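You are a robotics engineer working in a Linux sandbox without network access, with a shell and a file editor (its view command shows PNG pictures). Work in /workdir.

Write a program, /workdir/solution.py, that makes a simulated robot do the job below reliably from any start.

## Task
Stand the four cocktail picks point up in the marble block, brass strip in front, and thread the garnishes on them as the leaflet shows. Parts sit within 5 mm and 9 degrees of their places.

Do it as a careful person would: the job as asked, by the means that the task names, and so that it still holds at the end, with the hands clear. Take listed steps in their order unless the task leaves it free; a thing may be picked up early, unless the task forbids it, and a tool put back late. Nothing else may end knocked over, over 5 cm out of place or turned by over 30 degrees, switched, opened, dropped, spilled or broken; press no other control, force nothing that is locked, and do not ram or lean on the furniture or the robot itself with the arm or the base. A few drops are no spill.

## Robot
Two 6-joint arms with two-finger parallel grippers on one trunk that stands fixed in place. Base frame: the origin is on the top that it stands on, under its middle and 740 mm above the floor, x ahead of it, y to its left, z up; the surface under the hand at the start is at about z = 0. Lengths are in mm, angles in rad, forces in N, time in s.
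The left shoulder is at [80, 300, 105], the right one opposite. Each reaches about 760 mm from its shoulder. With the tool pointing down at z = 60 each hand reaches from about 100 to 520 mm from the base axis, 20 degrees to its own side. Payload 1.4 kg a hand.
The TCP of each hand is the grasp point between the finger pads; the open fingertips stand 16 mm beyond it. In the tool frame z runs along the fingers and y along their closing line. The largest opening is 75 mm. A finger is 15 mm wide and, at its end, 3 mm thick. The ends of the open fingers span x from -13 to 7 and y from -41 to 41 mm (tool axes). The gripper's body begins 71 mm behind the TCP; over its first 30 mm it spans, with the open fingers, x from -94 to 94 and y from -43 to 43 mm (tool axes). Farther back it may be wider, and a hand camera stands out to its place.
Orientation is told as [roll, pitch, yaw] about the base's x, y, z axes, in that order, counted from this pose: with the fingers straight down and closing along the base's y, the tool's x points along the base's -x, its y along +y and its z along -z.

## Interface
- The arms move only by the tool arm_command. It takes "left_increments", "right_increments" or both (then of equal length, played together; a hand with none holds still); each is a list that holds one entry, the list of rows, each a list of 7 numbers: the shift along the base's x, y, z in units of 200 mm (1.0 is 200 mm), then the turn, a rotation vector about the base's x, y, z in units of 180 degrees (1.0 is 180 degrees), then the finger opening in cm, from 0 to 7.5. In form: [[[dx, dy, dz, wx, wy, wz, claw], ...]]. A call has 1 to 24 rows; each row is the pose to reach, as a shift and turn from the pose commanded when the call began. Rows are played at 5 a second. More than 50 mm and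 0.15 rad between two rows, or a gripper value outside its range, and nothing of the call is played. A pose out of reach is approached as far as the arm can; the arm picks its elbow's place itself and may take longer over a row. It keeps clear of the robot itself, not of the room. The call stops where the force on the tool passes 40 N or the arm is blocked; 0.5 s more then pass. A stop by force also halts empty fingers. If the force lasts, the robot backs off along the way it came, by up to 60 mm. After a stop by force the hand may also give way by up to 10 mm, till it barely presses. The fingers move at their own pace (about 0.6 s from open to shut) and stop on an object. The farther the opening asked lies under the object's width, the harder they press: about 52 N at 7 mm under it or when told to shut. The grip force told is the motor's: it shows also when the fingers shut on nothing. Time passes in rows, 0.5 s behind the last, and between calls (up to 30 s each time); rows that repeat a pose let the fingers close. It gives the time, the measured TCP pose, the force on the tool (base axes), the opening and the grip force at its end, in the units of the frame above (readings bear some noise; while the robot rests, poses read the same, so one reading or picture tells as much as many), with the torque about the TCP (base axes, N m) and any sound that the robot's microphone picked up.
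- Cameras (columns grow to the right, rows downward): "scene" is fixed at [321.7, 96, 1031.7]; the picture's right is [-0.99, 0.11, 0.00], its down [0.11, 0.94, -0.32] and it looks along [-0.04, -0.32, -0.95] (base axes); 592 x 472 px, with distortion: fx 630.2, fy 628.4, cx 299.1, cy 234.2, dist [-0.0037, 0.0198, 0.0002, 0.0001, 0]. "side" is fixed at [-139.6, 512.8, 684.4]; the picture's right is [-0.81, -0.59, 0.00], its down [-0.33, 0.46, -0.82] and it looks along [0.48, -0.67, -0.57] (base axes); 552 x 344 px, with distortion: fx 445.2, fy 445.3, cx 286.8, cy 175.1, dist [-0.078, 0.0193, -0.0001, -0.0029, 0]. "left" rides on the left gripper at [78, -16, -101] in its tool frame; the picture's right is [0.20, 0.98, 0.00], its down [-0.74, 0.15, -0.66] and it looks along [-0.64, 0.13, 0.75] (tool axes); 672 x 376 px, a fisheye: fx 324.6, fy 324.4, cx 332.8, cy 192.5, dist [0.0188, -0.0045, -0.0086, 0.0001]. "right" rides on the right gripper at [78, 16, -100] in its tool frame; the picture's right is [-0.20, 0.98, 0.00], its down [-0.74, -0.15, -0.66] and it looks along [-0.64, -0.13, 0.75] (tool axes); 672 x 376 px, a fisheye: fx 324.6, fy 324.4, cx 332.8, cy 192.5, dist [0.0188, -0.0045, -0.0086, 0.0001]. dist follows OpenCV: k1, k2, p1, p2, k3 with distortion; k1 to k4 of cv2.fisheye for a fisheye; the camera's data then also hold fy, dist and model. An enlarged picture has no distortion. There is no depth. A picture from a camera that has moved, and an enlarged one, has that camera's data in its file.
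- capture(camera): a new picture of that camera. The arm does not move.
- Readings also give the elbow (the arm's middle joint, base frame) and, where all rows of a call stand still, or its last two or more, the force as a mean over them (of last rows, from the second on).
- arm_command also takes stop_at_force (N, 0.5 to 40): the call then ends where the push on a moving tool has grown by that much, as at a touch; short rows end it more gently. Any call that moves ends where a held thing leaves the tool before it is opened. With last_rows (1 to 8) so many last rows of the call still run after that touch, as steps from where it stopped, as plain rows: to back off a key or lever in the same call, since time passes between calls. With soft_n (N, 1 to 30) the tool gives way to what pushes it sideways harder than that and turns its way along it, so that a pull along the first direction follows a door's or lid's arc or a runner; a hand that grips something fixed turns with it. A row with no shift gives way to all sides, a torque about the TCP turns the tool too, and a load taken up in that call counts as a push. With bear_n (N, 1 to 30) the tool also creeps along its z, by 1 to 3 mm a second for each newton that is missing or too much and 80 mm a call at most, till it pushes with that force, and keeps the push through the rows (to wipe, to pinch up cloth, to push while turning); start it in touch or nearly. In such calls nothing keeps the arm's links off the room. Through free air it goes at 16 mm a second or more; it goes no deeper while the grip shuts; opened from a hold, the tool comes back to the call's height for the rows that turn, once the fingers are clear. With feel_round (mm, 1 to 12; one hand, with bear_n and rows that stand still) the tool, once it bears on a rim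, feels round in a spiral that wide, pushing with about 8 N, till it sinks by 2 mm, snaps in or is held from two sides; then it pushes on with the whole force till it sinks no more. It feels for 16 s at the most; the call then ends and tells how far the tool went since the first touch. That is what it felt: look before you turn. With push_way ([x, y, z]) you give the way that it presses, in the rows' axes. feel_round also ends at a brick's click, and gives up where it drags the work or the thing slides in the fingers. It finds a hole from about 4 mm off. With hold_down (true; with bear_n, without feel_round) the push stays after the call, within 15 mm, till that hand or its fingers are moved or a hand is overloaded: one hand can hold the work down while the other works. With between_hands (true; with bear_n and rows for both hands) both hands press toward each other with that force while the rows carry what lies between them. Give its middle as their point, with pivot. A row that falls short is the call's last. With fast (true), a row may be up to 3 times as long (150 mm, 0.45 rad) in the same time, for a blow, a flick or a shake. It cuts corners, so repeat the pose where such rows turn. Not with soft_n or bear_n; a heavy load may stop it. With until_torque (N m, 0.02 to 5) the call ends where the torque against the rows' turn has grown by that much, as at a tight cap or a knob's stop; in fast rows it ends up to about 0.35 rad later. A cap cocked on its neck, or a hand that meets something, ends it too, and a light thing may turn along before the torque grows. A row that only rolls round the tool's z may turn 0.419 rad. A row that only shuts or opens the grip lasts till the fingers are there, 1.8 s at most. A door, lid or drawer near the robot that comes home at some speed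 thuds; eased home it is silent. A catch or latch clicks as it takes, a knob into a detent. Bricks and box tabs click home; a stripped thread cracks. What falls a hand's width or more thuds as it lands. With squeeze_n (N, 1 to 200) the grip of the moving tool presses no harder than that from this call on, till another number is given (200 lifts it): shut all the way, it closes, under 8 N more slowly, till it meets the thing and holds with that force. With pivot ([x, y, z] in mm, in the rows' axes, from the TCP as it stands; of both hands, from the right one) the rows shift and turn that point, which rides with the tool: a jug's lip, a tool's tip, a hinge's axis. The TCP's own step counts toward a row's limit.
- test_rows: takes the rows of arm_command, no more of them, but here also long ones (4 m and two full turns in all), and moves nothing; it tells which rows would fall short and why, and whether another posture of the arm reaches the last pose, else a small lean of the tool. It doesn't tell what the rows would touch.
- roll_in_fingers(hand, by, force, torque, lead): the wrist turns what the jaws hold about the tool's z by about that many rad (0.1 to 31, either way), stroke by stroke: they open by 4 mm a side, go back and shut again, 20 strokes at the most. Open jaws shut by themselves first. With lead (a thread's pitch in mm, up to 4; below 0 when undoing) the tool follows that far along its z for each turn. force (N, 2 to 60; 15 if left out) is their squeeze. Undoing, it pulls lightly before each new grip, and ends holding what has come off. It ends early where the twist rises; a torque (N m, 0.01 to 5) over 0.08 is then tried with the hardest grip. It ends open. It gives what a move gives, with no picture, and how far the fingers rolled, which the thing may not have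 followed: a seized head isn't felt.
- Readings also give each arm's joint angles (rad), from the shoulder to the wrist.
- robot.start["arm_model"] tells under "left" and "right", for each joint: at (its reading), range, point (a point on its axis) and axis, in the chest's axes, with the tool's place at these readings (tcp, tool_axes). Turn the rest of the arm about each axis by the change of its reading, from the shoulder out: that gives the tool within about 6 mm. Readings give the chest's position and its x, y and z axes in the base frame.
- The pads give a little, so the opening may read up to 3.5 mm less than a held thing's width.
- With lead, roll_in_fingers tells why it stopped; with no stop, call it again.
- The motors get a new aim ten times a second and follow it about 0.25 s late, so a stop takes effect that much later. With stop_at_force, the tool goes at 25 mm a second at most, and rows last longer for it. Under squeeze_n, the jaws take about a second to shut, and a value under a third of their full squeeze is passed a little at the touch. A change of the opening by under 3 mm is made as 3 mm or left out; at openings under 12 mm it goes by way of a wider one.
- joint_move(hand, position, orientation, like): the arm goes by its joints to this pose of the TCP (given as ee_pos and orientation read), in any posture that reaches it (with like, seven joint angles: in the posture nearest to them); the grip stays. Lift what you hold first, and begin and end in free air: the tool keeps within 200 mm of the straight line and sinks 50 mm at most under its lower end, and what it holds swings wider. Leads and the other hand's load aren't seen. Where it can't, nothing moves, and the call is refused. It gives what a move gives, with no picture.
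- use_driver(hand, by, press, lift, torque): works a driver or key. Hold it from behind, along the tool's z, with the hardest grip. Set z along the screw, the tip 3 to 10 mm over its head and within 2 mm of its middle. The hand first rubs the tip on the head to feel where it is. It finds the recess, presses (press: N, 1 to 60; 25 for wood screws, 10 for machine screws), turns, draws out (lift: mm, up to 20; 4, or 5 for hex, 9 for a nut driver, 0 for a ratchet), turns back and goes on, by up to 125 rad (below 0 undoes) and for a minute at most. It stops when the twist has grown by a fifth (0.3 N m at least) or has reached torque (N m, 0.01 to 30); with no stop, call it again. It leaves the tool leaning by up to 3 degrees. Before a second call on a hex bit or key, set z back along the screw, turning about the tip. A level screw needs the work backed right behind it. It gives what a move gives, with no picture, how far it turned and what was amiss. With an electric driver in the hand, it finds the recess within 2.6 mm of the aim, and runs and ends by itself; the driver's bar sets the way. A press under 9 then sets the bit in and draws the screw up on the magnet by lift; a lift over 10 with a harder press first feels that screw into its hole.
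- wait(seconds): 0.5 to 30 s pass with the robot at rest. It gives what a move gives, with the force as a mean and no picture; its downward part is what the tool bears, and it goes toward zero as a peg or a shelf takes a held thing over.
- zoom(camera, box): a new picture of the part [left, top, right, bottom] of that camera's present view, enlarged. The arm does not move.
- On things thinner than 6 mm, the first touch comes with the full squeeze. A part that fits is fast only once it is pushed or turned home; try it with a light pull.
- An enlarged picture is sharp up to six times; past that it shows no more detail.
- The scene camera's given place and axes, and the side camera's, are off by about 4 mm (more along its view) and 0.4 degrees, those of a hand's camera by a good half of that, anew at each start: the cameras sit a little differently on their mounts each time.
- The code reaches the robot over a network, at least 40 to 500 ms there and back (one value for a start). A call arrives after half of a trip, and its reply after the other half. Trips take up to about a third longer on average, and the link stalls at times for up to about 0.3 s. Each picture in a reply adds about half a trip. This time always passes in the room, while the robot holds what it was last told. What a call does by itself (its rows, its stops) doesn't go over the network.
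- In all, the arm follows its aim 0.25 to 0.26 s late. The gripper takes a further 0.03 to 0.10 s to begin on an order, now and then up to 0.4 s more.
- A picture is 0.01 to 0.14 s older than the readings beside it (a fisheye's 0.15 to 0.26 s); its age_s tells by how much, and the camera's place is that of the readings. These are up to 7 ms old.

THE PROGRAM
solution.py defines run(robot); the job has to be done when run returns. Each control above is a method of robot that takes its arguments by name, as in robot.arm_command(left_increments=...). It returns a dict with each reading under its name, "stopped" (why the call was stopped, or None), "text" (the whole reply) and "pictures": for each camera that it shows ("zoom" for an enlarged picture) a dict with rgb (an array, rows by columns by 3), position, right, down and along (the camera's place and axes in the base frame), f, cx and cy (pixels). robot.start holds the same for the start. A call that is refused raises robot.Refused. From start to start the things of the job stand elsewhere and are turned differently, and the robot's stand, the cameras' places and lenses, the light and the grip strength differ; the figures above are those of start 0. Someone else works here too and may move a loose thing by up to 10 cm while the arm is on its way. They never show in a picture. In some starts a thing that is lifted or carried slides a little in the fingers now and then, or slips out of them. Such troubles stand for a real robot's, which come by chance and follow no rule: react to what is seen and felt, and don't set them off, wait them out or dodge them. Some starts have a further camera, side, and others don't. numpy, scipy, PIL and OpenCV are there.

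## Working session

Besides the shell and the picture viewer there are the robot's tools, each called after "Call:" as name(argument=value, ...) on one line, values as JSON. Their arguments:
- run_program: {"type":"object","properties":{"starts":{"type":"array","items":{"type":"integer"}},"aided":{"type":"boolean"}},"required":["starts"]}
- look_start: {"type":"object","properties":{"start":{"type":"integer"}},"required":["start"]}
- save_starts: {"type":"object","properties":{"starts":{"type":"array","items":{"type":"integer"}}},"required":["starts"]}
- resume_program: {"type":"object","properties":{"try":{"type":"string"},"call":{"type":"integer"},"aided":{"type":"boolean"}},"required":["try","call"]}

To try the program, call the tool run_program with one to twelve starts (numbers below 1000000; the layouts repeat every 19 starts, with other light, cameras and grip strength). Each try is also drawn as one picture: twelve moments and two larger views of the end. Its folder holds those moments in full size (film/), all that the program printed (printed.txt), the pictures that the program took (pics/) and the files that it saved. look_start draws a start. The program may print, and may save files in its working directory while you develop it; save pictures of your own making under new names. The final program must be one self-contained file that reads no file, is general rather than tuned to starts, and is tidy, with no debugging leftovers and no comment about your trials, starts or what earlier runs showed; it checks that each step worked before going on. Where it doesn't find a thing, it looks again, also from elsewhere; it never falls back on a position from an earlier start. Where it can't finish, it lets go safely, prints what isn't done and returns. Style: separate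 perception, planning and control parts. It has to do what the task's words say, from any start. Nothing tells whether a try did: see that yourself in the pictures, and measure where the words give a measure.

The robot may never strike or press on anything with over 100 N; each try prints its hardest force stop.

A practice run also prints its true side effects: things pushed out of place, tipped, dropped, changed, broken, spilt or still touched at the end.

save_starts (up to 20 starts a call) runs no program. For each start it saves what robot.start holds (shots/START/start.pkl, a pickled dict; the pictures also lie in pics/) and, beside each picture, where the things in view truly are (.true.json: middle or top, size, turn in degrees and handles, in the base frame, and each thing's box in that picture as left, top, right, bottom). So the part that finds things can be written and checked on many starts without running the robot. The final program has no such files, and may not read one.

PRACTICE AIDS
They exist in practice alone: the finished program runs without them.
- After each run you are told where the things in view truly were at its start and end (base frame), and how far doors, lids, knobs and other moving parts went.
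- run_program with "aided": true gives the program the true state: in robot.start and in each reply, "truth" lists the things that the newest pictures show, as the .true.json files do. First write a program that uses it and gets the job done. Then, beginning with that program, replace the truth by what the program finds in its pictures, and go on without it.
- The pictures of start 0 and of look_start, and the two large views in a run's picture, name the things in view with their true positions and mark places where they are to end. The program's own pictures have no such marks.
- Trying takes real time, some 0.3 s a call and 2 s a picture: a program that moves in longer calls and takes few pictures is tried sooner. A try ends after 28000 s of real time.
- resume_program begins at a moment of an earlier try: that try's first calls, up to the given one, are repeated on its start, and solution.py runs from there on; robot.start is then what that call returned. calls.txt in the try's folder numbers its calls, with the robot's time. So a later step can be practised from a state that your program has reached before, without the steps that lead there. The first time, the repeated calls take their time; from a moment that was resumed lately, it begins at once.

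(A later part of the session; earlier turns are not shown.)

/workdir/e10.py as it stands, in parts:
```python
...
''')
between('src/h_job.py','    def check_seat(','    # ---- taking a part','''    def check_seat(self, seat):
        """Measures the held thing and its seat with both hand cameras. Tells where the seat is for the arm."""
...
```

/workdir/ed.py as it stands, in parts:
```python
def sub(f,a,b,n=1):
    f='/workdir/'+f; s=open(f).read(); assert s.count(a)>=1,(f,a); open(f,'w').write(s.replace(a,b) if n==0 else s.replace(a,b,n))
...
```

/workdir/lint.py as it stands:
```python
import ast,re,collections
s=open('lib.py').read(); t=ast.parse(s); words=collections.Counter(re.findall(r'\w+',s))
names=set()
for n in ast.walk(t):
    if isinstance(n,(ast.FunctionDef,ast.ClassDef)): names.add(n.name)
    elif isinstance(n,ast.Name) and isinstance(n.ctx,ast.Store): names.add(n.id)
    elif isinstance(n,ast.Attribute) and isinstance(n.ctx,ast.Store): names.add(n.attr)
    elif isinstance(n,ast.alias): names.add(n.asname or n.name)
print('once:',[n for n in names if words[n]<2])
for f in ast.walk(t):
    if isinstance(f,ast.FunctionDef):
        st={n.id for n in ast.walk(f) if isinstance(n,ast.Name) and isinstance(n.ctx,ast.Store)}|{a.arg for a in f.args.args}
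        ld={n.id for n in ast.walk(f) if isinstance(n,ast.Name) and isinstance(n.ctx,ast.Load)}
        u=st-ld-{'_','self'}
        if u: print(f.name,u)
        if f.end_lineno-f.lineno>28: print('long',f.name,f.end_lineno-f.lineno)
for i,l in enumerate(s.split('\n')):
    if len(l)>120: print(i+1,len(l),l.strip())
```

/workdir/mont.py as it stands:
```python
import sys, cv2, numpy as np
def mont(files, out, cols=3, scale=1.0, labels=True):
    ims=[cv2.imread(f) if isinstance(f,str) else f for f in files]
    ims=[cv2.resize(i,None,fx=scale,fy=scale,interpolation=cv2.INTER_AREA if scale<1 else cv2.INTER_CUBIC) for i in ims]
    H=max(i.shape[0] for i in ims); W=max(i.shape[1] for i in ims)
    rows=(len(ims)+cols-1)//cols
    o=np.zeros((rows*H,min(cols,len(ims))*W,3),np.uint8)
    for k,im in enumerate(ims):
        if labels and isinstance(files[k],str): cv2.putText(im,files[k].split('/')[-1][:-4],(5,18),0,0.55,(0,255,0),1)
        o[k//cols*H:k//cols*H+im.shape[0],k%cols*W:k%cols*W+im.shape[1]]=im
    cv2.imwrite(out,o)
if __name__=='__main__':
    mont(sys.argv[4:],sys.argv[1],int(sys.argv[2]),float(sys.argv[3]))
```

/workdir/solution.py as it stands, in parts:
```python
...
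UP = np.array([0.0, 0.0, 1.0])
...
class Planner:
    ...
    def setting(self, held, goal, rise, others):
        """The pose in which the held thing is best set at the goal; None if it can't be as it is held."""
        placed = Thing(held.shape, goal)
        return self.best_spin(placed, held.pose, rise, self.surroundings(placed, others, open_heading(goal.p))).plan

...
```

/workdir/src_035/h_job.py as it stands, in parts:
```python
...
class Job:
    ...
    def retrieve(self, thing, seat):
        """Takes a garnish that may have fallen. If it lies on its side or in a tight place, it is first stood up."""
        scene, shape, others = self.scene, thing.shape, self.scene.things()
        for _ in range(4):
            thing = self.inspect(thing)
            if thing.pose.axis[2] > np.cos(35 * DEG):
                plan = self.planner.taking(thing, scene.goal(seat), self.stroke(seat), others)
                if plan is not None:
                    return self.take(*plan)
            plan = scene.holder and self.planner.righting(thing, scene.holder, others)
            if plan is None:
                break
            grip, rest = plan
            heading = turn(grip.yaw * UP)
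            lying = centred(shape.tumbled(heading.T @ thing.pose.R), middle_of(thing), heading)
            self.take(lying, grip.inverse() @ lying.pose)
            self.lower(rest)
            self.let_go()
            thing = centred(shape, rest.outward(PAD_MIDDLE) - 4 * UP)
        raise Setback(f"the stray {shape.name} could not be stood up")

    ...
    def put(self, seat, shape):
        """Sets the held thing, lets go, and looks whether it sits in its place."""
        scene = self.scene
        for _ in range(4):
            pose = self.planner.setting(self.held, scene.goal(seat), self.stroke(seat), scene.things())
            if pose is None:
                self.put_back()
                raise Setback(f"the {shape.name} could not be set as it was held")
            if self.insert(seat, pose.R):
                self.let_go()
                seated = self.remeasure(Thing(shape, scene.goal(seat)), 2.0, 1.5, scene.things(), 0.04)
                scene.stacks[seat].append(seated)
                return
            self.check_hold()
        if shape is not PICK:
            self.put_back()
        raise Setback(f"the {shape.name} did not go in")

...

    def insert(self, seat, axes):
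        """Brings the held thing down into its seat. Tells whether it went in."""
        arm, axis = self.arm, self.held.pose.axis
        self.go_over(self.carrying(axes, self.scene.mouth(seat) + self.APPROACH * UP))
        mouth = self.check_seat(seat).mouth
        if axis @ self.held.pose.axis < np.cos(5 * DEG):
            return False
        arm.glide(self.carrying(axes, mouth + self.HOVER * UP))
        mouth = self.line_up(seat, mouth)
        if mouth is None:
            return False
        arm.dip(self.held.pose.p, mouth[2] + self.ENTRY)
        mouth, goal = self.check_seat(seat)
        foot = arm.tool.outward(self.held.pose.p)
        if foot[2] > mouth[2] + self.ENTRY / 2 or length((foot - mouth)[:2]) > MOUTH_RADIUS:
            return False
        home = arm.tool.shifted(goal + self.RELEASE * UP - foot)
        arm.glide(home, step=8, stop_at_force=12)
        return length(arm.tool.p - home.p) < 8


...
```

Call:
run_program(starts=[643940,17825,124166,902432,620509,470188,914076,35203,428317,844407])

```text
start 643940: the program ran to its end; ended at 761 s after 480 calls; force stops 0; side effects: none; picture: runs/035_start643940/film.png
truly, at the start (base frame, mm): marble pick block middle [450.0, -169.0, 17.0], turned -94.0 degrees; steel cocktail pick middle [294.0, -360.0, 64.0], turned -88.0 degrees; red cherry middle [277.0, -180.0, 14.0], turned -93.0 degrees; orange wheel middle [331.0, -231.0, 8.0], turned -93.0 degrees; red cherry middle [282.0, -70.0, 14.0], turned -93.0 degrees; steel cocktail pick middle [339.0, -358.0, 64.0], turned -88.0 degrees; candied ginger middle [266.0, -237.0, 11.0], turned -93.0 degrees; lime wheel middle [221.0, -122.0, 8.0], turned -93.0 degrees; red cherry middle [216.0, -234.0,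 14.0], turned -93.0 degrees; steel cocktail pick middle [384.0, -357.0, 64.0], turned -88.0 degrees; green olive middle [227.0, -10.0, 16.0], turned -93.0 degrees; pearl onion middle [284.0, -125.0, 13.0], turned -93.0 degrees; green olive middle [340.0, -158.0, 16.0], turned -93.0 degrees; steel cocktail pick middle [429.0, -356.0, 64.0], turned -88.0 degrees; pineapple cube middle [277.0, -13.0, 13.0], turned -93.0 degrees; orange wheel middle [341.0, -25.0, 8.0], turned -93.0 degrees
truly, at the end (base frame, mm): marble pick block middle [450.0, -169.0, 17.0], turned -94.0 degrees; steel cocktail pick middle [451.0, -262.0, 68.0], turned -85.0 degrees; red cherry middle [460.0, -139.0, 84.0], turned -120.0 degrees; orange wheel middle [451.0, -262.0, 75.0], turned -120.0 degrees; red cherry middle [464.0, -78.0, 90.0], turned -134.0 degrees; steel cocktail pick middle [455.0, -201.0, 68.0], turned -86.0 degrees; candied ginger middle [460.0, -139.0, 60.0], turned -94.0 degrees; lime wheel middle [459.0, -140.0, 70.0], turned -67.0 degrees; red cherry middle [449.0, -262.0, 89.0], turned -97.0 degrees; steel cocktail pick middle [460.0, -139.0, 68.0], turned -79.0 degrees; green olive middle [456.0, -201.0, 65.0], turned -167.0 degrees; pearl onion middle [455.0, -202.0, 86.0], turned -135.0 degrees; green olive middle [455.0, -201.0, 106.0], turned -122.0 degrees; steel cocktail pick middle [465.0, -78.0, 68.0], turned -78.0 degrees; pineapple cube middle [451.0, -263.0, 62.0], turned 175.0 degrees; orange wheel middle [465.0, -78.0, 76.0], turned -132.0 degrees

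start 17825: the program ran to its end; ended at 831 s after 489 calls; force stops 0; side effects: none; picture: runs/035_start17825/film.png
truly, at the start (base frame, mm): marble pick block middle [452.0, -165.0, 17.0], turned -90.0 degrees; steel cocktail pick middle [217.0, -393.0, 64.0], turned -75.0 degrees; red cherry middle [264.0, -189.0, 14.0], turned -91.0 degrees; orange wheel middle [320.0, -238.0, 8.0], turned -91.0 degrees; red cherry middle [266.0, -79.0, 14.0], turned -91.0 degrees; steel cocktail pick middle [261.0, -381.0, 64.0], turned -75.0 degrees; candied ginger middle [255.0, -246.0, 11.0], turned -91.0 degrees; lime wheel middle [207.0, -133.0, 8.0], turned -91.0 degrees; red cherry middle [205.0, -245.0, 14.0], turned -91.0 degrees; steel cocktail pick middle [304.0, -370.0, 64.0], turned -75.0 degrees; green olive middle [209.0, -21.0, 16.0], turned -91.0 degrees; pearl onion middle [270.0, -134.0, 13.0], turned -91.0 degrees; green olive middle [326.0, -165.0, 16.0], turned -91.0 degrees; steel cocktail pick middle [347.0, -358.0, 64.0], turned -75.0 degrees; pineapple cube middle [259.0, -22.0, 13.0], turned -91.0 degrees; orange wheel middle [324.0, -32.0, 8.0], turned -91.0 degrees
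truly, at the end (base frame, mm): marble pick block middle [452.0, -165.0, 17.0], turned -90.0 degrees; steel cocktail pick middle [460.0, -258.0, 68.0], turned -31.0 degrees; red cherry middle [459.0, -136.0, 84.0], turned -122.0 degrees; orange wheel middle [461.0, -258.0, 75.0], turned -114.0 degrees; red cherry middle [459.0, -74.0, 90.0], turned -129.0 degrees; steel cocktail pick middle [459.0, -197.0, 68.0], turned -75.0 degrees; candied ginger middle [459.0, -134.0, 60.0], turned -91.0 degrees; lime wheel middle [459.0, -135.0, 70.0], turned -57.0 degrees; red cherry middle [459.0, -258.0, 89.0], turned -90.0 degrees; steel cocktail pick middle [459.0, -135.0, 68.0], turned -74.0 degrees; green olive middle [459.0, -198.0, 65.0], turned -159.0 degrees; pearl onion middle [459.0, -197.0, 86.0], turned -137.0 degrees; green olive middle [458.0, -197.0, 106.0], turned -129.0 degrees; steel cocktail pick middle [459.0, -73.0, 68.0], turned -67.0 degrees; pineapple cube middle [460.0, -258.0, 62.0], turned -180.0 degrees; orange wheel middle [459.0, -74.0, 76.0], turned -129.0 degrees

start 124166: the program ran to its end; ended at 747 s after 513 calls; force stops 0; side effects: none; picture: runs/035_start124166/film.png
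truly, at the start (base frame, mm): marble pick block middle [403.0, -61.0, 17.0], turned -83.0 degrees; steel cocktail pick middle [243.0, -268.0, 64.0], turned -101.0 degrees; red cherry middle [213.0, -118.0, 14.0], turned -86.0 degrees; orange wheel middle [273.0, -162.0, 8.0], turned -86.0 degrees; red cherry middle [205.0, -9.0, 14.0], turned -86.0 degrees; steel cocktail pick middle [287.0, -276.0, 64.0], turned -101.0 degrees; candied ginger middle [209.0, -176.0, 11.0], turned -86.0 degrees; lime wheel middle [151.0, -68.0, 8.0], turned -86.0 degrees; red cherry middle [159.0, -179.0, 14.0], turned -86.0 degrees; steel cocktail pick middle [331.0, -285.0, 64.0], turned -101.0 degrees; green olive middle [143.0, 44.0, 16.0], turned -86.0 degrees; pearl onion middle [214.0, -63.0, 13.0], turned -86.0 degrees; green olive middle [273.0, -89.0, 16.0], turned -86.0 degrees; steel cocktail pick middle [375.0, -293.0, 64.0], turned -101.0 degrees; pineapple cube middle [193.0, 48.0, 13.0], turned -86.0 degrees; orange wheel middle [258.0, 43.0, 8.0], turned -86.0 degrees
truly, at the end (base frame, mm): marble pick block middle [403.0, -61.0, 17.0], turned -83.0 degrees; steel cocktail pick middle [422.0, -152.0, 68.0], turned -93.0 degrees; red cherry middle [406.0, -30.0, 84.0], turned -131.0 degrees; orange wheel middle [422.0, -152.0, 75.0], turned -136.0 degrees; red cherry middle [398.0, 31.0, 90.0], turned -147.0 degrees; steel cocktail pick middle [414.0, -91.0, 68.0], turned -102.0 degrees; candied ginger middle [406.0, -31.0, 60.0], turned -173.0 degrees; lime wheel middle [406.0, -30.0, 70.0], turned -57.0 degrees; red cherry middle [421.0, -152.0, 89.0], turned 145.0 degrees; steel cocktail pick middle [407.0, -29.0, 68.0], turned -102.0 degrees; green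 olive middle [413.0, -92.0, 65.0], turned -170.0 degrees; pearl onion middle [414.0, -92.0, 86.0], turned -147.0 degrees; green olive middle [415.0, -91.0, 106.0], turned -133.0 degrees; steel cocktail pick middle [400.0, 32.0, 68.0], turned -87.0 degrees; pineapple cube middle [421.0, -152.0, 62.0], turned -174.0 degrees; orange wheel middle [399.0, 32.0, 76.0], turned -124.0 degrees

start 902432: the program ran to its end; ended at 781 s after 530 calls; force stops 0; side effects: none; picture: runs/035_start902432/film.png
truly, at the start (base frame, mm): marble pick block middle [403.0, -77.0, 17.0], turned -88.0 degrees; steel cocktail pick middle [179.0, -339.0, 64.0], turned -88.0 degrees; red cherry middle [197.0, -148.0, 14.0], turned -90.0 degrees; orange wheel middle [254.0, -196.0, 8.0], turned -90.0 degrees; red cherry middle [198.0, -38.0, 14.0], turned -90.0 degrees; steel cocktail pick middle [224.0, -337.0, 64.0], turned -88.0 degrees; candied ginger middle [189.0, -205.0, 11.0], turned -90.0 degrees; lime wheel middle [139.0, -93.0, 8.0], turned -90.0 degrees; red cherry middle [139.0, -205.0, 14.0], turned -90.0 degrees; steel cocktail pick middle [269.0, -335.0, 64.0], turned -88.0 degrees; green olive middle [140.0, 19.0, 16.0], turned -90.0 degrees; pearl onion middle [202.0, -93.0, 13.0], turned -90.0 degrees; green olive middle [259.0, -123.0, 16.0], turned -90.0 degrees; steel cocktail pick middle [314.0, -333.0, 64.0], turned -88.0 degrees; pineapple cube middle [190.0, 19.0, 13.0], turned -90.0 degrees; orange wheel middle [255.0, 10.0, 8.0], turned -90.0 degrees
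truly, at the end (base frame, mm): marble pick block middle [403.0, -77.0, 17.0], turned -88.0 degrees; steel cocktail pick middle [414.0, -169.0, 68.0], turned -33.0 degrees; red cherry middle [409.0, -45.0, 84.0], turned 160.0 degrees; orange wheel middle [414.0, -169.0, 75.0], turned -126.0 degrees; red cherry middle [406.0, 15.0, 90.0], turned -141.0 degrees; steel cocktail pick middle [411.0, -108.0, 68.0], turned -24.0 degrees; candied ginger middle [409.0, -47.0, 60.0], turned -178.0 degrees; lime wheel middle [409.0, -47.0, 70.0], turned -36.0 degrees; red cherry middle [413.0, -169.0, 89.0], turned 137.0 degrees; steel cocktail pick middle [409.0, -46.0, 68.0], turned -78.0 degrees; green olive middle [412.0, -109.0, 65.0], turned 166.0 degrees; pearl onion middle [411.0, -108.0, 86.0], turned -156.0 degrees; green olive middle [410.0, -107.0, 106.0], turned -140.0 degrees; steel cocktail pick middle [407.0, 16.0, 68.0], turned -70.0 degrees; pineapple cube middle [414.0, -169.0, 62.0], turned -179.0 degrees; orange wheel middle [406.0, 15.0, 76.0], turned -119.0 degrees

start 620509: the program ran to its end; ended at 973 s after 534 calls; force stops 0; side effects: none; picture: runs/035_start620509/film.png
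truly, at the start (base frame, mm): marble pick block middle [390.0, -59.0, 17.0], turned -93.0 degrees; steel cocktail pick middle [172.0, -319.0, 64.0], turned -91.0 degrees; red cherry middle [199.0, -115.0, 14.0], turned -91.0 degrees; orange wheel middle [254.0, -164.0, 8.0], turned -91.0 degrees; red cherry middle [201.0, -5.0, 14.0], turned -91.0 degrees; steel cocktail pick middle [217.0, -320.0, 64.0], turned -91.0 degrees; candied ginger middle [189.0, -172.0, 11.0], turned -91.0 degrees; lime wheel middle [142.0, -58.0, 8.0], turned -91.0 degrees; red cherry middle [139.0, -170.0, 14.0], turned -91.0 degrees; steel cocktail pick middle [262.0, -320.0, 64.0], turned -91.0 degrees; green olive middle [145.0, 54.0, 16.0], turned -91.0 degrees; pearl onion middle [205.0, -60.0, 13.0], turned -91.0 degrees; green olive middle [261.0, -91.0, 16.0], turned -91.0 degrees; steel cocktail pick middle [307.0, -321.0, 64.0], turned -91.0 degrees; pineapple cube middle [195.0, 52.0, 13.0], turned -91.0 degrees; orange wheel middle [259.0, 42.0, 8.0], turned -91.0 degrees
truly, at the end (base frame, mm): marble pick block middle [390.0, -59.0, 17.0], turned -93.0 degrees; steel cocktail pick middle [393.0, -152.0, 68.0], turned -56.0 degrees; red cherry middle [398.0, -30.0, 84.0], turned -170.0 degrees; orange wheel middle [392.0, -153.0, 75.0], turned -132.0 degrees; red cherry middle [402.0, 32.0, 90.0], turned -148.0 degrees; steel cocktail pick middle [396.0, -91.0, 68.0], turned -55.0 degrees; candied ginger middle [399.0, -29.0, 60.0], turned 179.0 degrees; lime wheel middle [399.0, -29.0, 70.0], turned -64.0 degrees; red cherry middle [392.0, -152.0, 89.0], turned 123.0 degrees; steel cocktail pick middle [399.0, -29.0, 68.0], turned -79.0 degrees; green olive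 middle [395.0, -92.0, 65.0], turned 175.0 degrees; pearl onion middle [395.0, -92.0, 86.0], turned -154.0 degrees; green olive middle [395.0, -92.0, 106.0], turned -139.0 degrees; steel cocktail pick middle [403.0, 32.0, 68.0], turned -72.0 degrees; pineapple cube middle [392.0, -152.0, 62.0], turned 177.0 degrees; orange wheel middle [402.0, 31.0, 76.0], turned -125.0 degrees

start 470188: the program ran to its end; ended at 843 s after 601 calls; force stops 0; side effects: none; picture: runs/035_start470188/film.png
truly, at the start (base frame, mm): marble pick block middle [467.0, -102.0, 17.0], turned -91.0 degrees; steel cocktail pick middle [318.0, -425.0, 64.0], turned -74.0 degrees; red cherry middle [310.0, -184.0, 14.0], turned -85.0 degrees; orange wheel middle [371.0, -227.0, 8.0], turned -85.0 degrees; red cherry middle [301.0, -75.0, 14.0], turned -85.0 degrees; steel cocktail pick middle [362.0, -412.0, 64.0], turned -74.0 degrees; candied ginger middle [307.0, -242.0, 11.0], turned -85.0 degrees; lime wheel middle [248.0, -134.0, 8.0], turned -85.0 degrees; red cherry middle [257.0, -246.0, 14.0], turned -85.0 degrees; steel cocktail pick middle [405.0, -400.0, 64.0], turned -74.0 degrees; green olive middle [238.0, -23.0, 16.0], turned -85.0 degrees; pearl onion middle [310.0, -129.0, 13.0], turned -85.0 degrees; green olive middle [370.0, -154.0, 16.0], turned -85.0 degrees; steel cocktail pick middle [448.0, -387.0, 64.0], turned -74.0 degrees; pineapple cube middle [288.0, -18.0, 13.0], turned -85.0 degrees; orange wheel middle [354.0, -22.0, 8.0], turned -85.0 degrees
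truly, at the end (base frame, mm): marble pick block middle [467.0, -102.0, 17.0], turned -91.0 degrees; steel cocktail pick middle [473.0, -195.0, 68.0], turned -46.0 degrees; red cherry middle [474.0, -71.0, 84.0], turned -101.0 degrees; orange wheel middle [474.0, -194.0, 75.0], turned -116.0 degrees; red cherry middle [475.0, -9.0, 90.0], turned -116.0 degrees; steel cocktail pick middle [474.0, -133.0, 68.0], turned -76.0 degrees; candied ginger middle [474.0, -70.0, 60.0], turned -92.0 degrees; lime wheel middle [475.0, -72.0, 70.0], turned -63.0 degrees; red cherry middle [472.0, -195.0, 89.0], turned -74.0 degrees; steel cocktail pick middle [475.0, -71.0, 68.0], turned -67.0 degrees; green olive middle [473.0, -134.0, 106.0], turned -140.0 degrees; pearl onion middle [473.0, -133.0, 86.0], turned -123.0 degrees; green olive middle [474.0, -134.0, 65.0], turned -110.0 degrees; steel cocktail pick middle [476.0, -9.0, 68.0], turned -70.0 degrees; pineapple cube middle [473.0, -194.0, 62.0], turned 179.0 degrees; orange wheel middle [475.0, -9.0, 76.0], turned -131.0 degrees
Setback: the pineapple cube is not seen where it should be

start 914076: the program ran to its end; ended at 901 s after 574 calls; force stops 0; side effects: none; picture: runs/035_start914076/film.png
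truly, at the start (base frame, mm): marble pick block middle [460.0, -225.0, 17.0], turned -89.0 degrees; steel cocktail pick middle [288.0, -426.0, 64.0], turned -93.0 degrees; red cherry middle [276.0, -289.0, 14.0], turned -88.0 degrees; orange wheel middle [334.0, -335.0, 8.0], turned -88.0 degrees; red cherry middle [273.0, -179.0, 14.0], turned -88.0 degrees; steel cocktail pick middle [333.0, -429.0, 64.0], turned -93.0 degrees; candied ginger middle [270.0, -346.0, 11.0], turned -88.0 degrees; lime wheel middle [217.0, -236.0, 8.0], turned -88.0 degrees; red cherry middle [220.0, -347.0, 14.0], turned -88.0 degrees; steel cocktail pick middle [378.0, -431.0, 64.0], turned -93.0 degrees; green olive middle [214.0, -124.0, 16.0], turned -88.0 degrees; pearl onion middle [280.0, -234.0, 13.0], turned -88.0 degrees; green olive middle [337.0, -262.0, 16.0], turned -88.0 degrees; steel cocktail pick middle [423.0, -433.0, 64.0], turned -93.0 degrees; pineapple cube middle [264.0, -122.0, 13.0], turned -88.0 degrees; orange wheel middle [329.0, -130.0, 8.0], turned -88.0 degrees
truly, at the end (base frame, mm): marble pick block middle [460.0, -225.0, 17.0], turned -89.0 degrees; steel cocktail pick middle [468.0, -317.0, 68.0], turned -76.0 degrees; red cherry middle [466.0, -194.0, 84.0], turned -65.0 degrees; orange wheel middle [468.0, -317.0, 75.0], turned -104.0 degrees; red cherry middle [465.0, -132.0, 90.0], turned -118.0 degrees; steel cocktail pick middle [467.0, -256.0, 68.0], turned -85.0 degrees; candied ginger middle [467.0, -194.0, 60.0], turned 0.0 degrees; lime wheel middle [466.0, -193.0, 70.0], turned -133.0 degrees; red cherry middle [467.0, -317.0, 89.0], turned -58.0 degrees; steel cocktail pick middle [467.0, -194.0, 68.0], turned -85.0 degrees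; green olive middle [466.0, -256.0, 106.0], turned -147.0 degrees; pearl onion middle [467.0, -256.0, 86.0], turned -113.0 degrees; green olive middle [468.0, -255.0, 65.0], turned -103.0 degrees; steel cocktail pick middle [465.0, -132.0, 68.0], turned -77.0 degrees; pineapple cube middle [468.0, -316.0, 62.0], turned -88.0 degrees; orange wheel middle [465.0, -131.0, 76.0], turned -133.0 degrees
Setback: the orange wheel is not seen where it should be

start 35203: the program ran to its end; ended at 984 s after 635 calls; force stops 0; side effects: none; picture: runs/035_start35203/film.png
truly, at the start (base frame, mm): marble pick block middle [468.0, -241.0, 17.0], turned -90.0 degrees; steel cocktail pick middle [339.0, -509.0, 64.0], turned -76.0 degrees; red cherry middle [269.0, -296.0, 14.0], turned -93.0 degrees; orange wheel middle [323.0, -347.0, 8.0], turned -93.0 degrees; red cherry middle [275.0, -186.0, 14.0], turned -93.0 degrees; steel cocktail pick middle [383.0, -498.0, 64.0], turned -76.0 degrees; candied ginger middle [258.0, -353.0, 11.0], turned -93.0 degrees; lime wheel middle [214.0, -238.0, 8.0], turned -93.0 degrees; red cherry middle [208.0, -350.0, 14.0], turned -93.0 degrees; steel cocktail pick middle [426.0, -487.0, 64.0], turned -76.0 degrees; green olive middle [221.0, -126.0, 16.0], turned -93.0 degrees; pearl onion middle [277.0, -242.0, 13.0], turned -93.0 degrees; green olive middle [333.0, -275.0, 16.0], turned -93.0 degrees; steel cocktail pick middle [470.0, -475.0, 64.0], turned -76.0 degrees; pineapple cube middle [271.0, -129.0, 13.0], turned -93.0 degrees; orange wheel middle [335.0, -142.0, 8.0], turned -93.0 degrees
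truly, at the end (base frame, mm): marble pick block middle [468.0, -241.0, 17.0], turned -90.0 degrees; steel cocktail pick middle [476.0, -333.0, 68.0], turned -53.0 degrees; red cherry middle [475.0, -211.0, 84.0], turned -78.0 degrees; orange wheel middle [476.0, -333.0, 75.0], turned -63.0 degrees; red cherry middle [473.0, -149.0, 90.0], turned -124.0 degrees; steel cocktail pick middle [476.0, -272.0, 68.0], turned -30.0 degrees; candied ginger middle [475.0, -210.0, 60.0], turned 1.0 degrees; lime wheel middle [475.0, -211.0, 70.0], turned -83.0 degrees; red cherry middle [475.0, -333.0, 89.0], turned -49.0 degrees; steel cocktail pick middle [476.0, -210.0, 68.0], turned -31.0 degrees; green olive middle [475.0, -273.0, 106.0], turned -145.0 degrees; pearl onion middle [475.0, -273.0, 86.0], turned -116.0 degrees; green olive middle [475.0, -272.0, 65.0], turned -108.0 degrees; steel cocktail pick middle [474.0, -149.0, 68.0], turned -76.0 degrees; pineapple cube middle [476.0, -333.0, 62.0], turned -89.0 degrees; orange wheel middle [474.0, -148.0, 76.0], turned -122.0 degrees
The lime wheel has left the fingers
Setback: the part is no longer in the fingers
Setback: the lime wheel is not seen where it should be

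start 428317: the program ran to its end; ended at 749 s after 536 calls; force stops 0; side effects: none; picture: runs/035_start428317/film.png
truly, at the start (base frame, mm): marble pick block middle [470.0, -148.0, 17.0], turned -91.0 degrees; steel cocktail pick middle [200.0, -327.0, 64.0], turned -113.0 degrees; red cherry middle [286.0, -181.0, 14.0], turned -88.0 degrees; orange wheel middle [344.0, -227.0, 8.0], turned -88.0 degrees; red cherry middle [282.0, -71.0, 14.0], turned -88.0 degrees; steel cocktail pick middle [241.0, -345.0, 64.0], turned -113.0 degrees; candied ginger middle [279.0, -238.0, 11.0], turned -88.0 degrees; lime wheel middle [226.0, -128.0, 8.0], turned -88.0 degrees; red cherry middle [229.0, -240.0, 14.0], turned -88.0 degrees; steel cocktail pick middle [283.0, -363.0, 64.0], turned -113.0 degrees; green olive middle [222.0, -16.0, 16.0], turned -88.0 degrees; pearl onion middle [289.0, -126.0, 13.0], turned -88.0 degrees; green olive middle [347.0, -154.0, 16.0], turned -88.0 degrees; steel cocktail pick middle [324.0, -380.0, 64.0], turned -113.0 degrees; pineapple cube middle [272.0, -14.0, 13.0], turned -88.0 degrees; orange wheel middle [337.0, -21.0, 8.0], turned -88.0 degrees
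truly, at the end (base frame, mm): marble pick block middle [470.0, -148.0, 17.0], turned -91.0 degrees; steel cocktail pick middle [476.0, -241.0, 68.0], turned -69.0 degrees; red cherry middle [478.0, -118.0, 84.0], turned -120.0 degrees; orange wheel middle [476.0, -242.0, 75.0], turned -106.0 degrees; red cherry middle [477.0, -56.0, 90.0], turned -126.0 degrees; steel cocktail pick middle [477.0, -180.0, 68.0], turned -69.0 degrees; candied ginger middle [478.0, -118.0, 60.0], turned -91.0 degrees; lime wheel middle [477.0, -118.0, 70.0], turned -75.0 degrees; red cherry middle [475.0, -242.0, 89.0], turned -89.0 degrees; steel cocktail pick middle [478.0, -118.0, 68.0], turned -99.0 degrees; green olive middle [477.0, -180.0, 65.0], turned -166.0 degrees; pearl onion middle [476.0, -179.0, 86.0], turned -127.0 degrees; green olive middle [476.0, -181.0, 106.0], turned -112.0 degrees; steel cocktail pick middle [479.0, -56.0, 68.0], turned -92.0 degrees; pineapple cube middle [476.0, -241.0, 62.0], turned 179.0 degrees; orange wheel middle [478.0, -55.0, 76.0], turned -119.0 degrees

start 844407: the program ran to its end; ended at 859 s after 591 calls; force stops 0; side effects: none; picture: runs/035_start844407/film.png
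truly, at the start (base frame, mm): marble pick block middle [410.0, -54.0, 17.0], turned -97.0 degrees; steel cocktail pick middle [281.0, -352.0, 64.0], turned -69.0 degrees; red cherry middle [221.0, -135.0, 14.0], turned -79.0 degrees; orange wheel middle [286.0, -171.0, 8.0], turned -79.0 degrees; red cherry middle [200.0, -27.0, 14.0], turned -79.0 degrees; steel cocktail pick middle [322.0, -335.0, 64.0], turned -68.0 degrees; candied ginger middle [224.0, -192.0, 11.0], turned -79.0 degrees; lime wheel middle [153.0, -92.0, 8.0], turned -79.0 degrees; red cherry middle [175.0, -202.0, 14.0], turned -79.0 degrees; steel cocktail pick middle [362.0, -315.0, 64.0], turned -66.0 degrees; green olive middle [132.0, 18.0, 16.0], turned -79.0 degrees; pearl onion middle [215.0, -80.0, 13.0], turned -79.0 degrees; green olive middle [277.0, -98.0, 16.0], turned -79.0 degrees; steel cocktail pick middle [405.0, -302.0, 64.0], turned -64.0 degrees; pineapple cube middle [181.0, 28.0, 13.0], turned -79.0 degrees; orange wheel middle [246.0, 31.0, 8.0], turned -79.0 degrees
truly, at the end (base frame, mm): marble pick block middle [410.0, -54.0, 17.0], turned -97.0 degrees; steel cocktail pick middle [407.0, -147.0, 68.0], turned -60.0 degrees; red cherry middle [420.0, -24.0, 84.0], turned -109.0 degrees; orange wheel middle [406.0, -147.0, 75.0], turned -123.0 degrees; red cherry middle [427.0, 37.0, 90.0], turned -131.0 degrees; steel cocktail pick middle [414.0, -86.0, 68.0], turned -81.0 degrees; candied ginger middle [421.0, -25.0, 60.0], turned 174.0 degrees; lime wheel middle [421.0, -25.0, 70.0], turned -63.0 degrees; red cherry middle [406.0, -147.0, 89.0], turned 177.0 degrees; steel cocktail pick middle [421.0, -24.0, 68.0], turned -81.0 degrees; green olive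 middle [414.0, -86.0, 65.0], turned -161.0 degrees; pearl onion middle [413.0, -86.0, 86.0], turned -145.0 degrees; green olive middle [414.0, -86.0, 106.0], turned -131.0 degrees; steel cocktail pick middle [428.0, 38.0, 68.0], turned -58.0 degrees; pineapple cube middle [406.0, -147.0, 62.0], turned 173.0 degrees; orange wheel middle [428.0, 38.0, 76.0], turned -85.0 degrees
Setback: the cherry is not seen where it should be
```

```bash
cd /workdir && ls runs/035_start35203 runs/035_start35203/film | head -30 && python3 - <<'E'
import cv2,glob,numpy as np
ims=[]
for d in sorted(glob.glob('runs/035_*')):
    im=cv2.imread(d+'/film.png')[600:1000,68:572].copy(); cv2.putText(im,d[14:],(5,22),0,.7,(255,255,255),2); ims.append(im)
print(len(ims))
E
grep -n -i "left the tool\|thud" runs/035_*/calls.txt | cut -c1-200 | head
```

```text
runs/035_start35203:
calls.txt
film
film.png
pics
printed.txt
solution.py

runs/035_start35203/film:
00_0s.png
01_40s.png
02_96s.png
03_139s.png
04_173s.png
05_241s.png
06_300s.png
07_415s.png
08_520s.png
09_753s.png
10_884s.png
11_984s.png
10
```

View /workdir/runs/035_start35203/film.png

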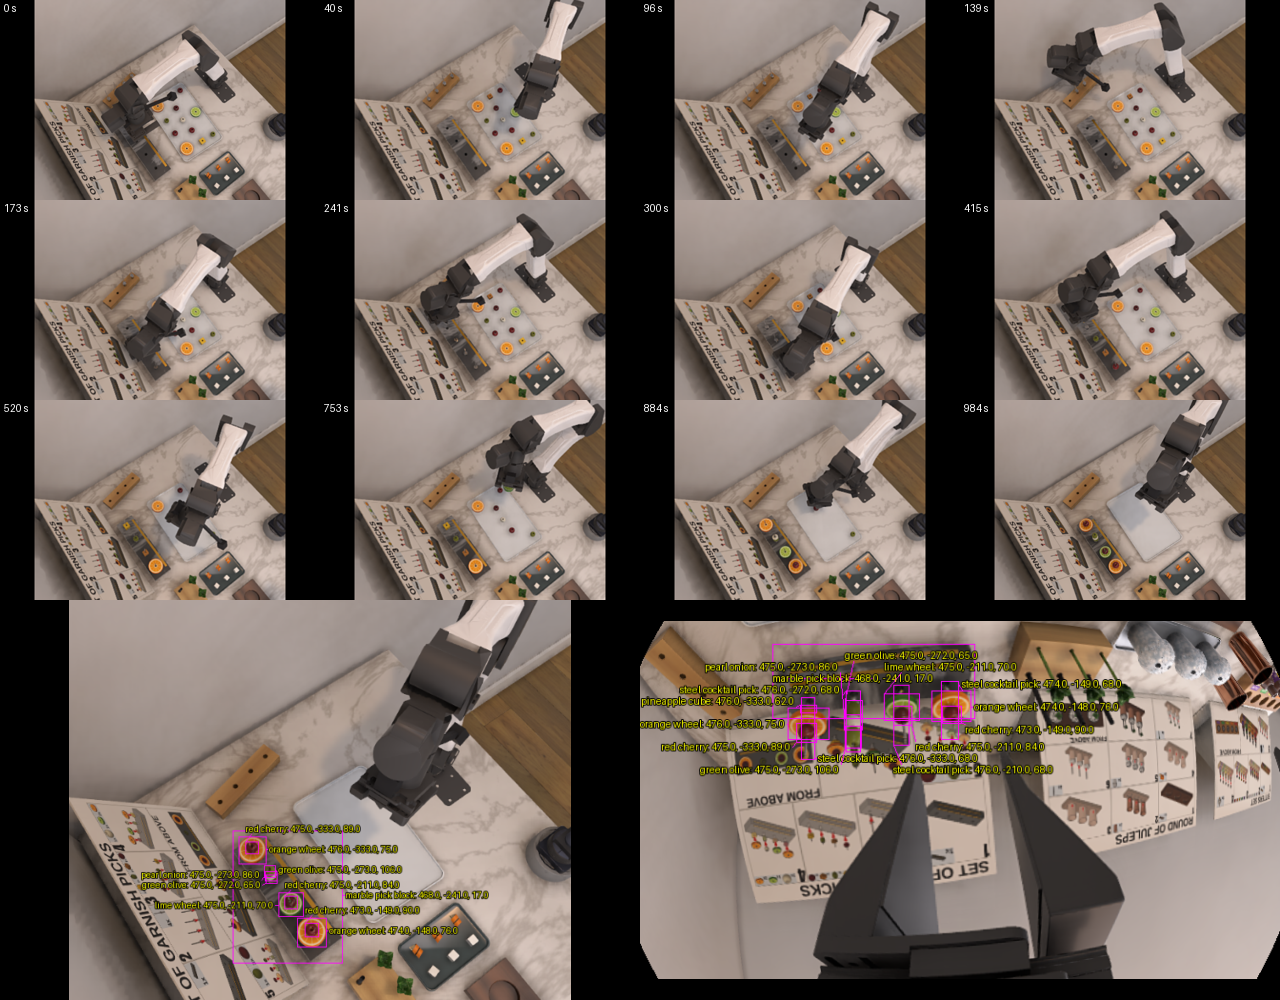

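```bash
cd /workdir && md5sum solution.py runs/035_start35203/solution.py; cat pm.py; ls runs/035_start35203/pics | grep png | tail -8; head -5 runs/035_start35203/calls.txt | cut -c1-200; python3 - <<'E'
import cv2,glob,numpy as np
ims=[]
for d in sorted(glob.glob('runs/035_*')):
    im=cv2.imread(sorted(glob.glob(d+'/film/*.png'))[-1]); im=cv2.resize(im,(400,320),interpolation=cv2.INTER_AREA); cv2.putText(im,d[14:],(5,22),0,.7,(255,255,255),2); ims.append(im)
ims+= [0*ims[0]]*2
cv2.imwrite('v/ends035.png',np.vstack([np.hstack(ims[i:i+4]) for i in (0,4,8)]))
E
```

```text
8fdb33caaad79c8e5b977485903bf28f  solution.py
8fdb33caaad79c8e5b977485903bf28f  runs/035_start35203/solution.py
import sys,glob,cv2
from mont import mont
ims=[]
for a in sys.argv[3:]:
    run,ns=a.split(':')
    for n in ns.split(','):
        f=glob.glob(f'runs/{run}/pics/{int(n):03d}_*.png')[0]; im=cv2.imread(f)[::-1,::-1].copy()
        cv2.putText(im,n,(5,30),0,1,(0,255,0),2); ims.append(im)
mont(ims,'v/a.png',int(sys.argv[1]),float(sys.argv[2]))
659_zoom.png
666_zoom.png
667_zoom.png
675_zoom.png
676_zoom.png
678_zoom.png
679_zoom.png
683_zoom.png
1 1.4 s arm_command
2 3.1 s arm_command
3 3.2 s capture
4 5.6 s arm_command
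5 5.7 s capture
```

View /workdir/v/ends035.png

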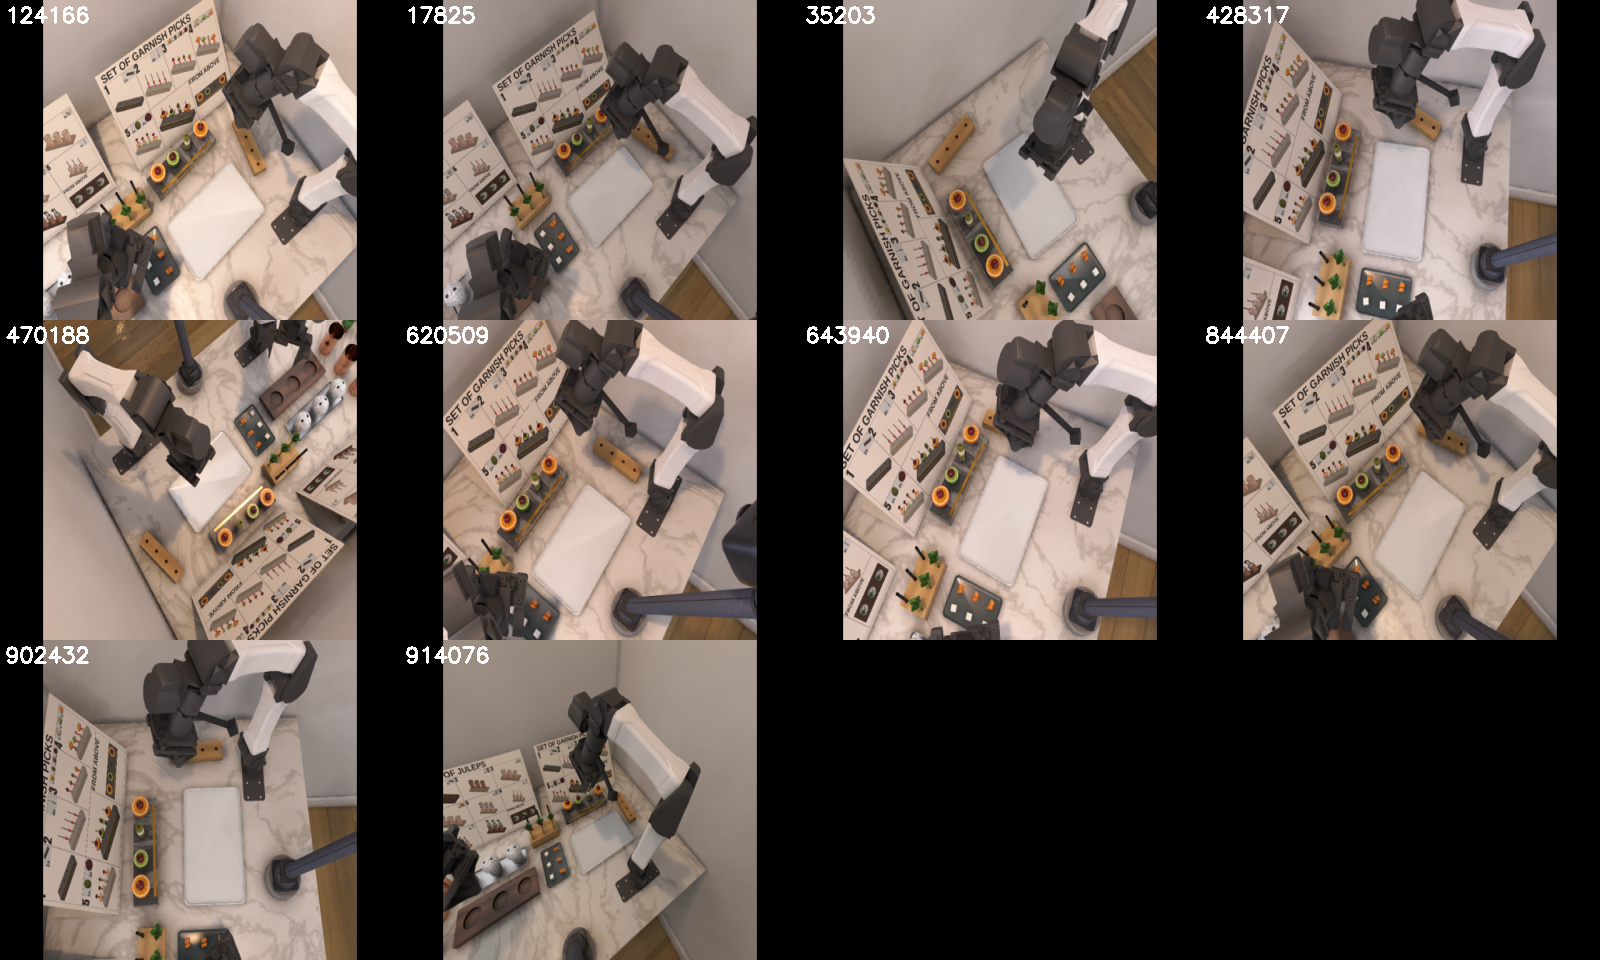

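```bash
cd /workdir && cat > t87.py <<'E'
import glob,re,cv2,sys,numpy as np
ims=[]
for d in sorted(glob.glob(f'runs/{sys.argv[1]}_*')):
    C=[l.split()[3] for l in open(d+'/calls.txt') if l[0].isdigit()]
    s=''.join(c[0] for c in C); Z=sorted(glob.glob(d+'/pics/*_zoom.png'),key=lambda f:int(f.split('/')[-1].split('_')[0]))
    num=lambda pos:int(Z[s[:pos].count('z')].split('/')[-1].split('_')[0])
    puts=[(m.group().count('zz'),num(m.start()),num(m.end()-1)) for m in re.finditer(r'zz(?:a+zz)*',s)]
    print(d[14:],len(Z)==s.count('z'),[p[0] for p in puts],[(i,p[1:]) for i,p in enumerate(puts) if p[0]>=5])
    for m in list(re.finditer(r'(?:a+c){15,}',s))[1:]:
        f=Z[s[:m.start()].count('z')-1]; im=cv2.resize(cv2.imread(f)[::-1,::-1],(280,280)); cv2.putText(im,d[14:]+' '+f.split('/')[-1][:3],(5,22),0,.6,(0,255,0),2); ims.append(im)
if ims: cv2.imwrite('v/setbacks.png',np.hstack(ims))
E
python3 t87.py 035
```

```text
124166 True [4, 3, 4, 3, 3, 3, 3, 3, 4, 3, 3, 3, 3, 3, 3, 4] []
17825 True [3, 3, 3, 3, 3, 3, 3, 3, 3, 3, 3, 3, 3, 3, 3, 3] []
35203 True [3, 3, 3, 3, 3, 3, 3, 4, 3, 3, 3, 3, 3, 3, 3, 3] []
428317 True [4, 3, 3, 3, 3, 3, 3, 3, 7, 3, 3, 3, 5, 3, 3, 3] [(8, (344, 379)), (12, (481, 498))]
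470188 True [7, 6, 3, 3, 3, 3, 3, 3, 3, 3, 4, 3, 3, 4, 3, 3] [(0, (70, 119)), (1, (142, 174))]
620509 True [4, 4, 3, 9, 3, 4, 3, 3, 3, 3, 3, 3, 4, 3, 3, 3] [(3, (188, 227))]
643940 True [3, 3, 3, 3, 3, 3, 3, 3, 3, 3, 3, 3, 3, 3, 3, 3] []
844407 True [4, 6, 3, 3, 3, 3, 3, 3, 3, 3, 3, 3, 3, 3, 3, 3] [(1, (118, 149))]
902432 True [4, 4, 3, 3, 3, 3, 3, 3, 3, 3, 4, 3, 3, 3, 3, 3] []
914076 True [3, 3, 3, 4, 3, 4, 3, 3, 3, 4, 3, 4, 3, 3, 3, 3] []
```

View /workdir/v/setbacks.png

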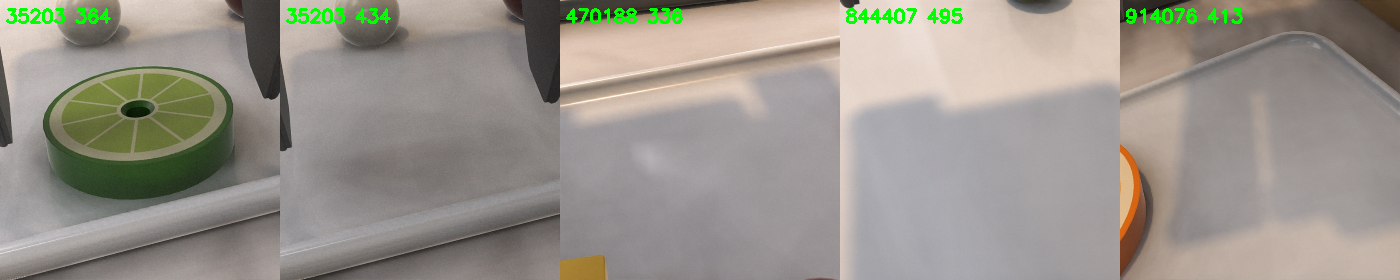

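```bash
cd /workdir && python3 - <<'E'
import glob,cv2,numpy as np
rows=[]
for s,a,b in (('470188',70,119),('470188',142,174),('620509',188,227),('844407',118,149),('428317',344,379)):
    Z=sorted((int(f.split('/')[-1].split('_')[0]),f) for f in glob.glob(f'runs/035_start{s}/pics/*_zoom.png')); Z=[z for z in Z if a<=z[0]<=b][1::2]
    row=[]
    for n,f in Z:
        im=cv2.imread(f)[::-1,::-1]; h,w=im.shape[:2]; im=im[h//4:h*7//8,w*3//16:w*13//16] if s!='428317' else im[h//16:h*11//16,w*3//16:w*13//16]
        im=cv2.resize(im,(180,180),interpolation=cv2.INTER_AREA); cv2.putText(im,f'{s} {n}',(3,14),0,.45,(0,255,0),1); row.append(im)
    rows.append(np.hstack(row+[0*row[0]]*(9-len(row))))
cv2.imwrite('v/retries.png',np.vstack(rows))
E
```

```text
(no output)
```

View /workdir/v/retries.png

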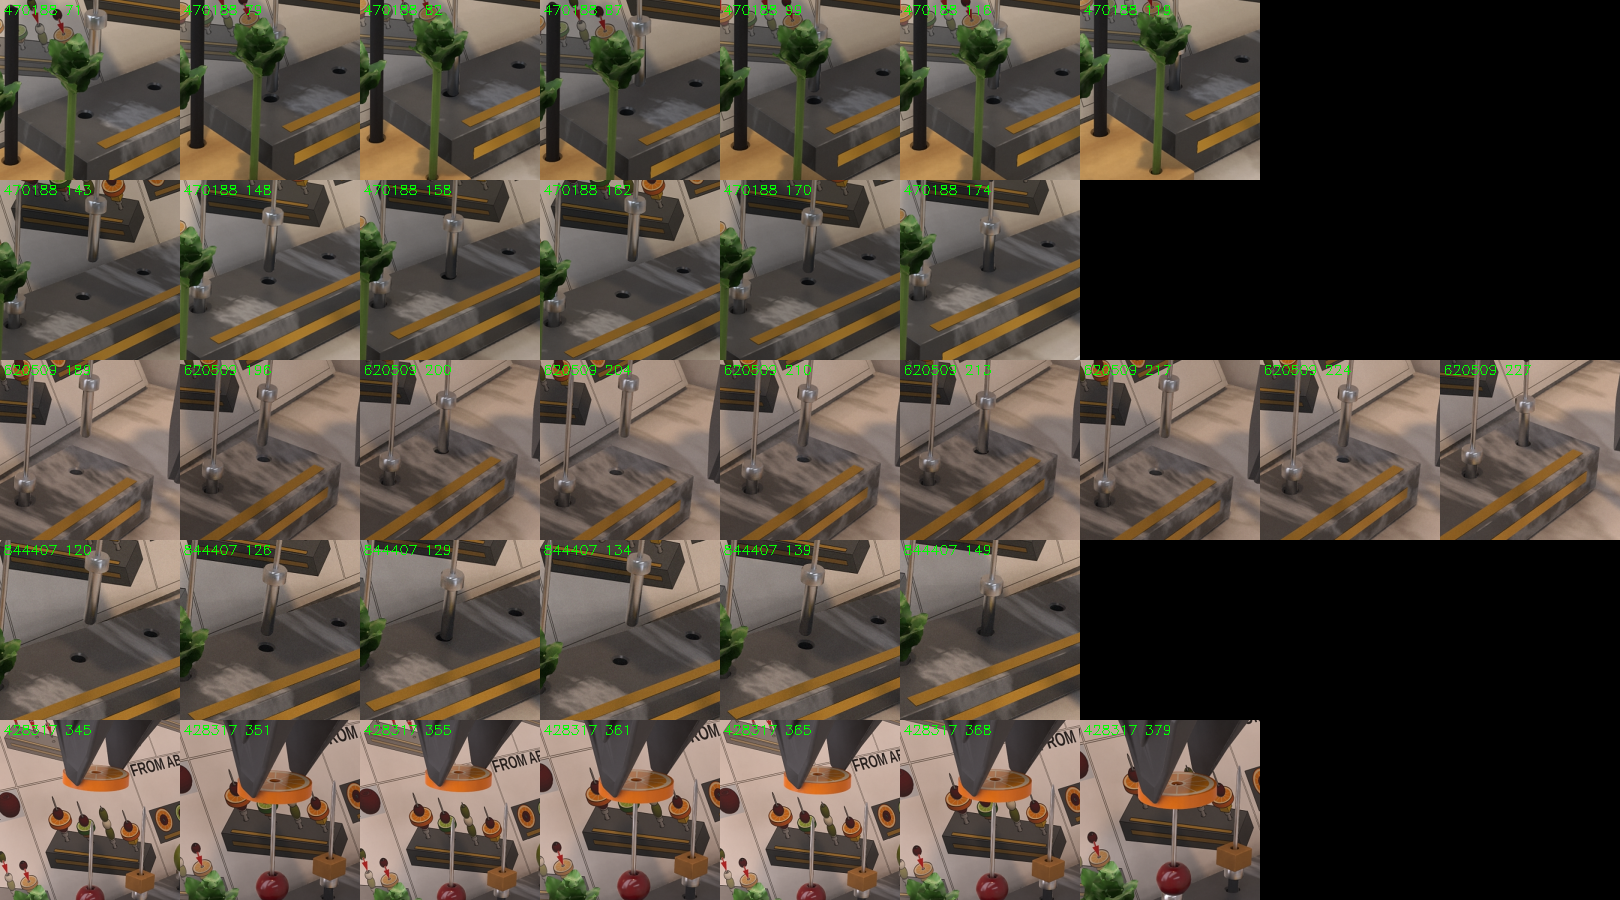

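```bash
cd /workdir && python3 - <<'E'
from ed import sub
f='src/h_job.py'
sub(f,"""        for _ in range(4):
            pose = self.planner.setting(""","""        for attempt in range(4):
            pose = self.planner.setting(""")
sub(f,"if self.insert(seat, pose.R):","if self.insert(seat, pose.R, self.HOVER + 2 * attempt):")
sub(f,'''    def insert(self, seat, axes):
        """Brings the held thing down into its seat. Tells whether it went in."""''','''    def insert(self, seat, axes, hover):
        """Lines the held thing up this high over its seat and brings it down. Tells whether it went in."""''')
sub(f,"mouth + self.HOVER * UP","mouth + hover * UP")
E
python3 build.py final && python3 lint.py; diff runs/035_start35203/solution.py solution.py; rm -rf src_036; cp -r src src_036; md5sum solution.py; ls runs | grep -cE "621635|68026|32905|295984|408475|101763|199352|428137|208200|771304"
```

```text
once: ['run', '__matmul__']
1708c1708
<         for _ in range(4):
---
>         for attempt in range(4):
1713c1713
<             if self.insert(seat, pose.R):
---
>             if self.insert(seat, pose.R, self.HOVER + 2 * attempt):
1736,1737c1736,1737
<     def insert(self, seat, axes):
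<         """Brings the held thing down into its seat. Tells whether it went in."""
---
>     def insert(self, seat, axes, hover):
>         """Lines the held thing up this high over its seat and brings it down. Tells whether it went in."""
1743c1743
<         arm.glide(self.carrying(axes, mouth + self.HOVER * UP))
---
>         arm.glide(self.carrying(axes, mouth + hover * UP))
c7deefc98d0d082da5a21ec23cbfd6b4  solution.py
0
```

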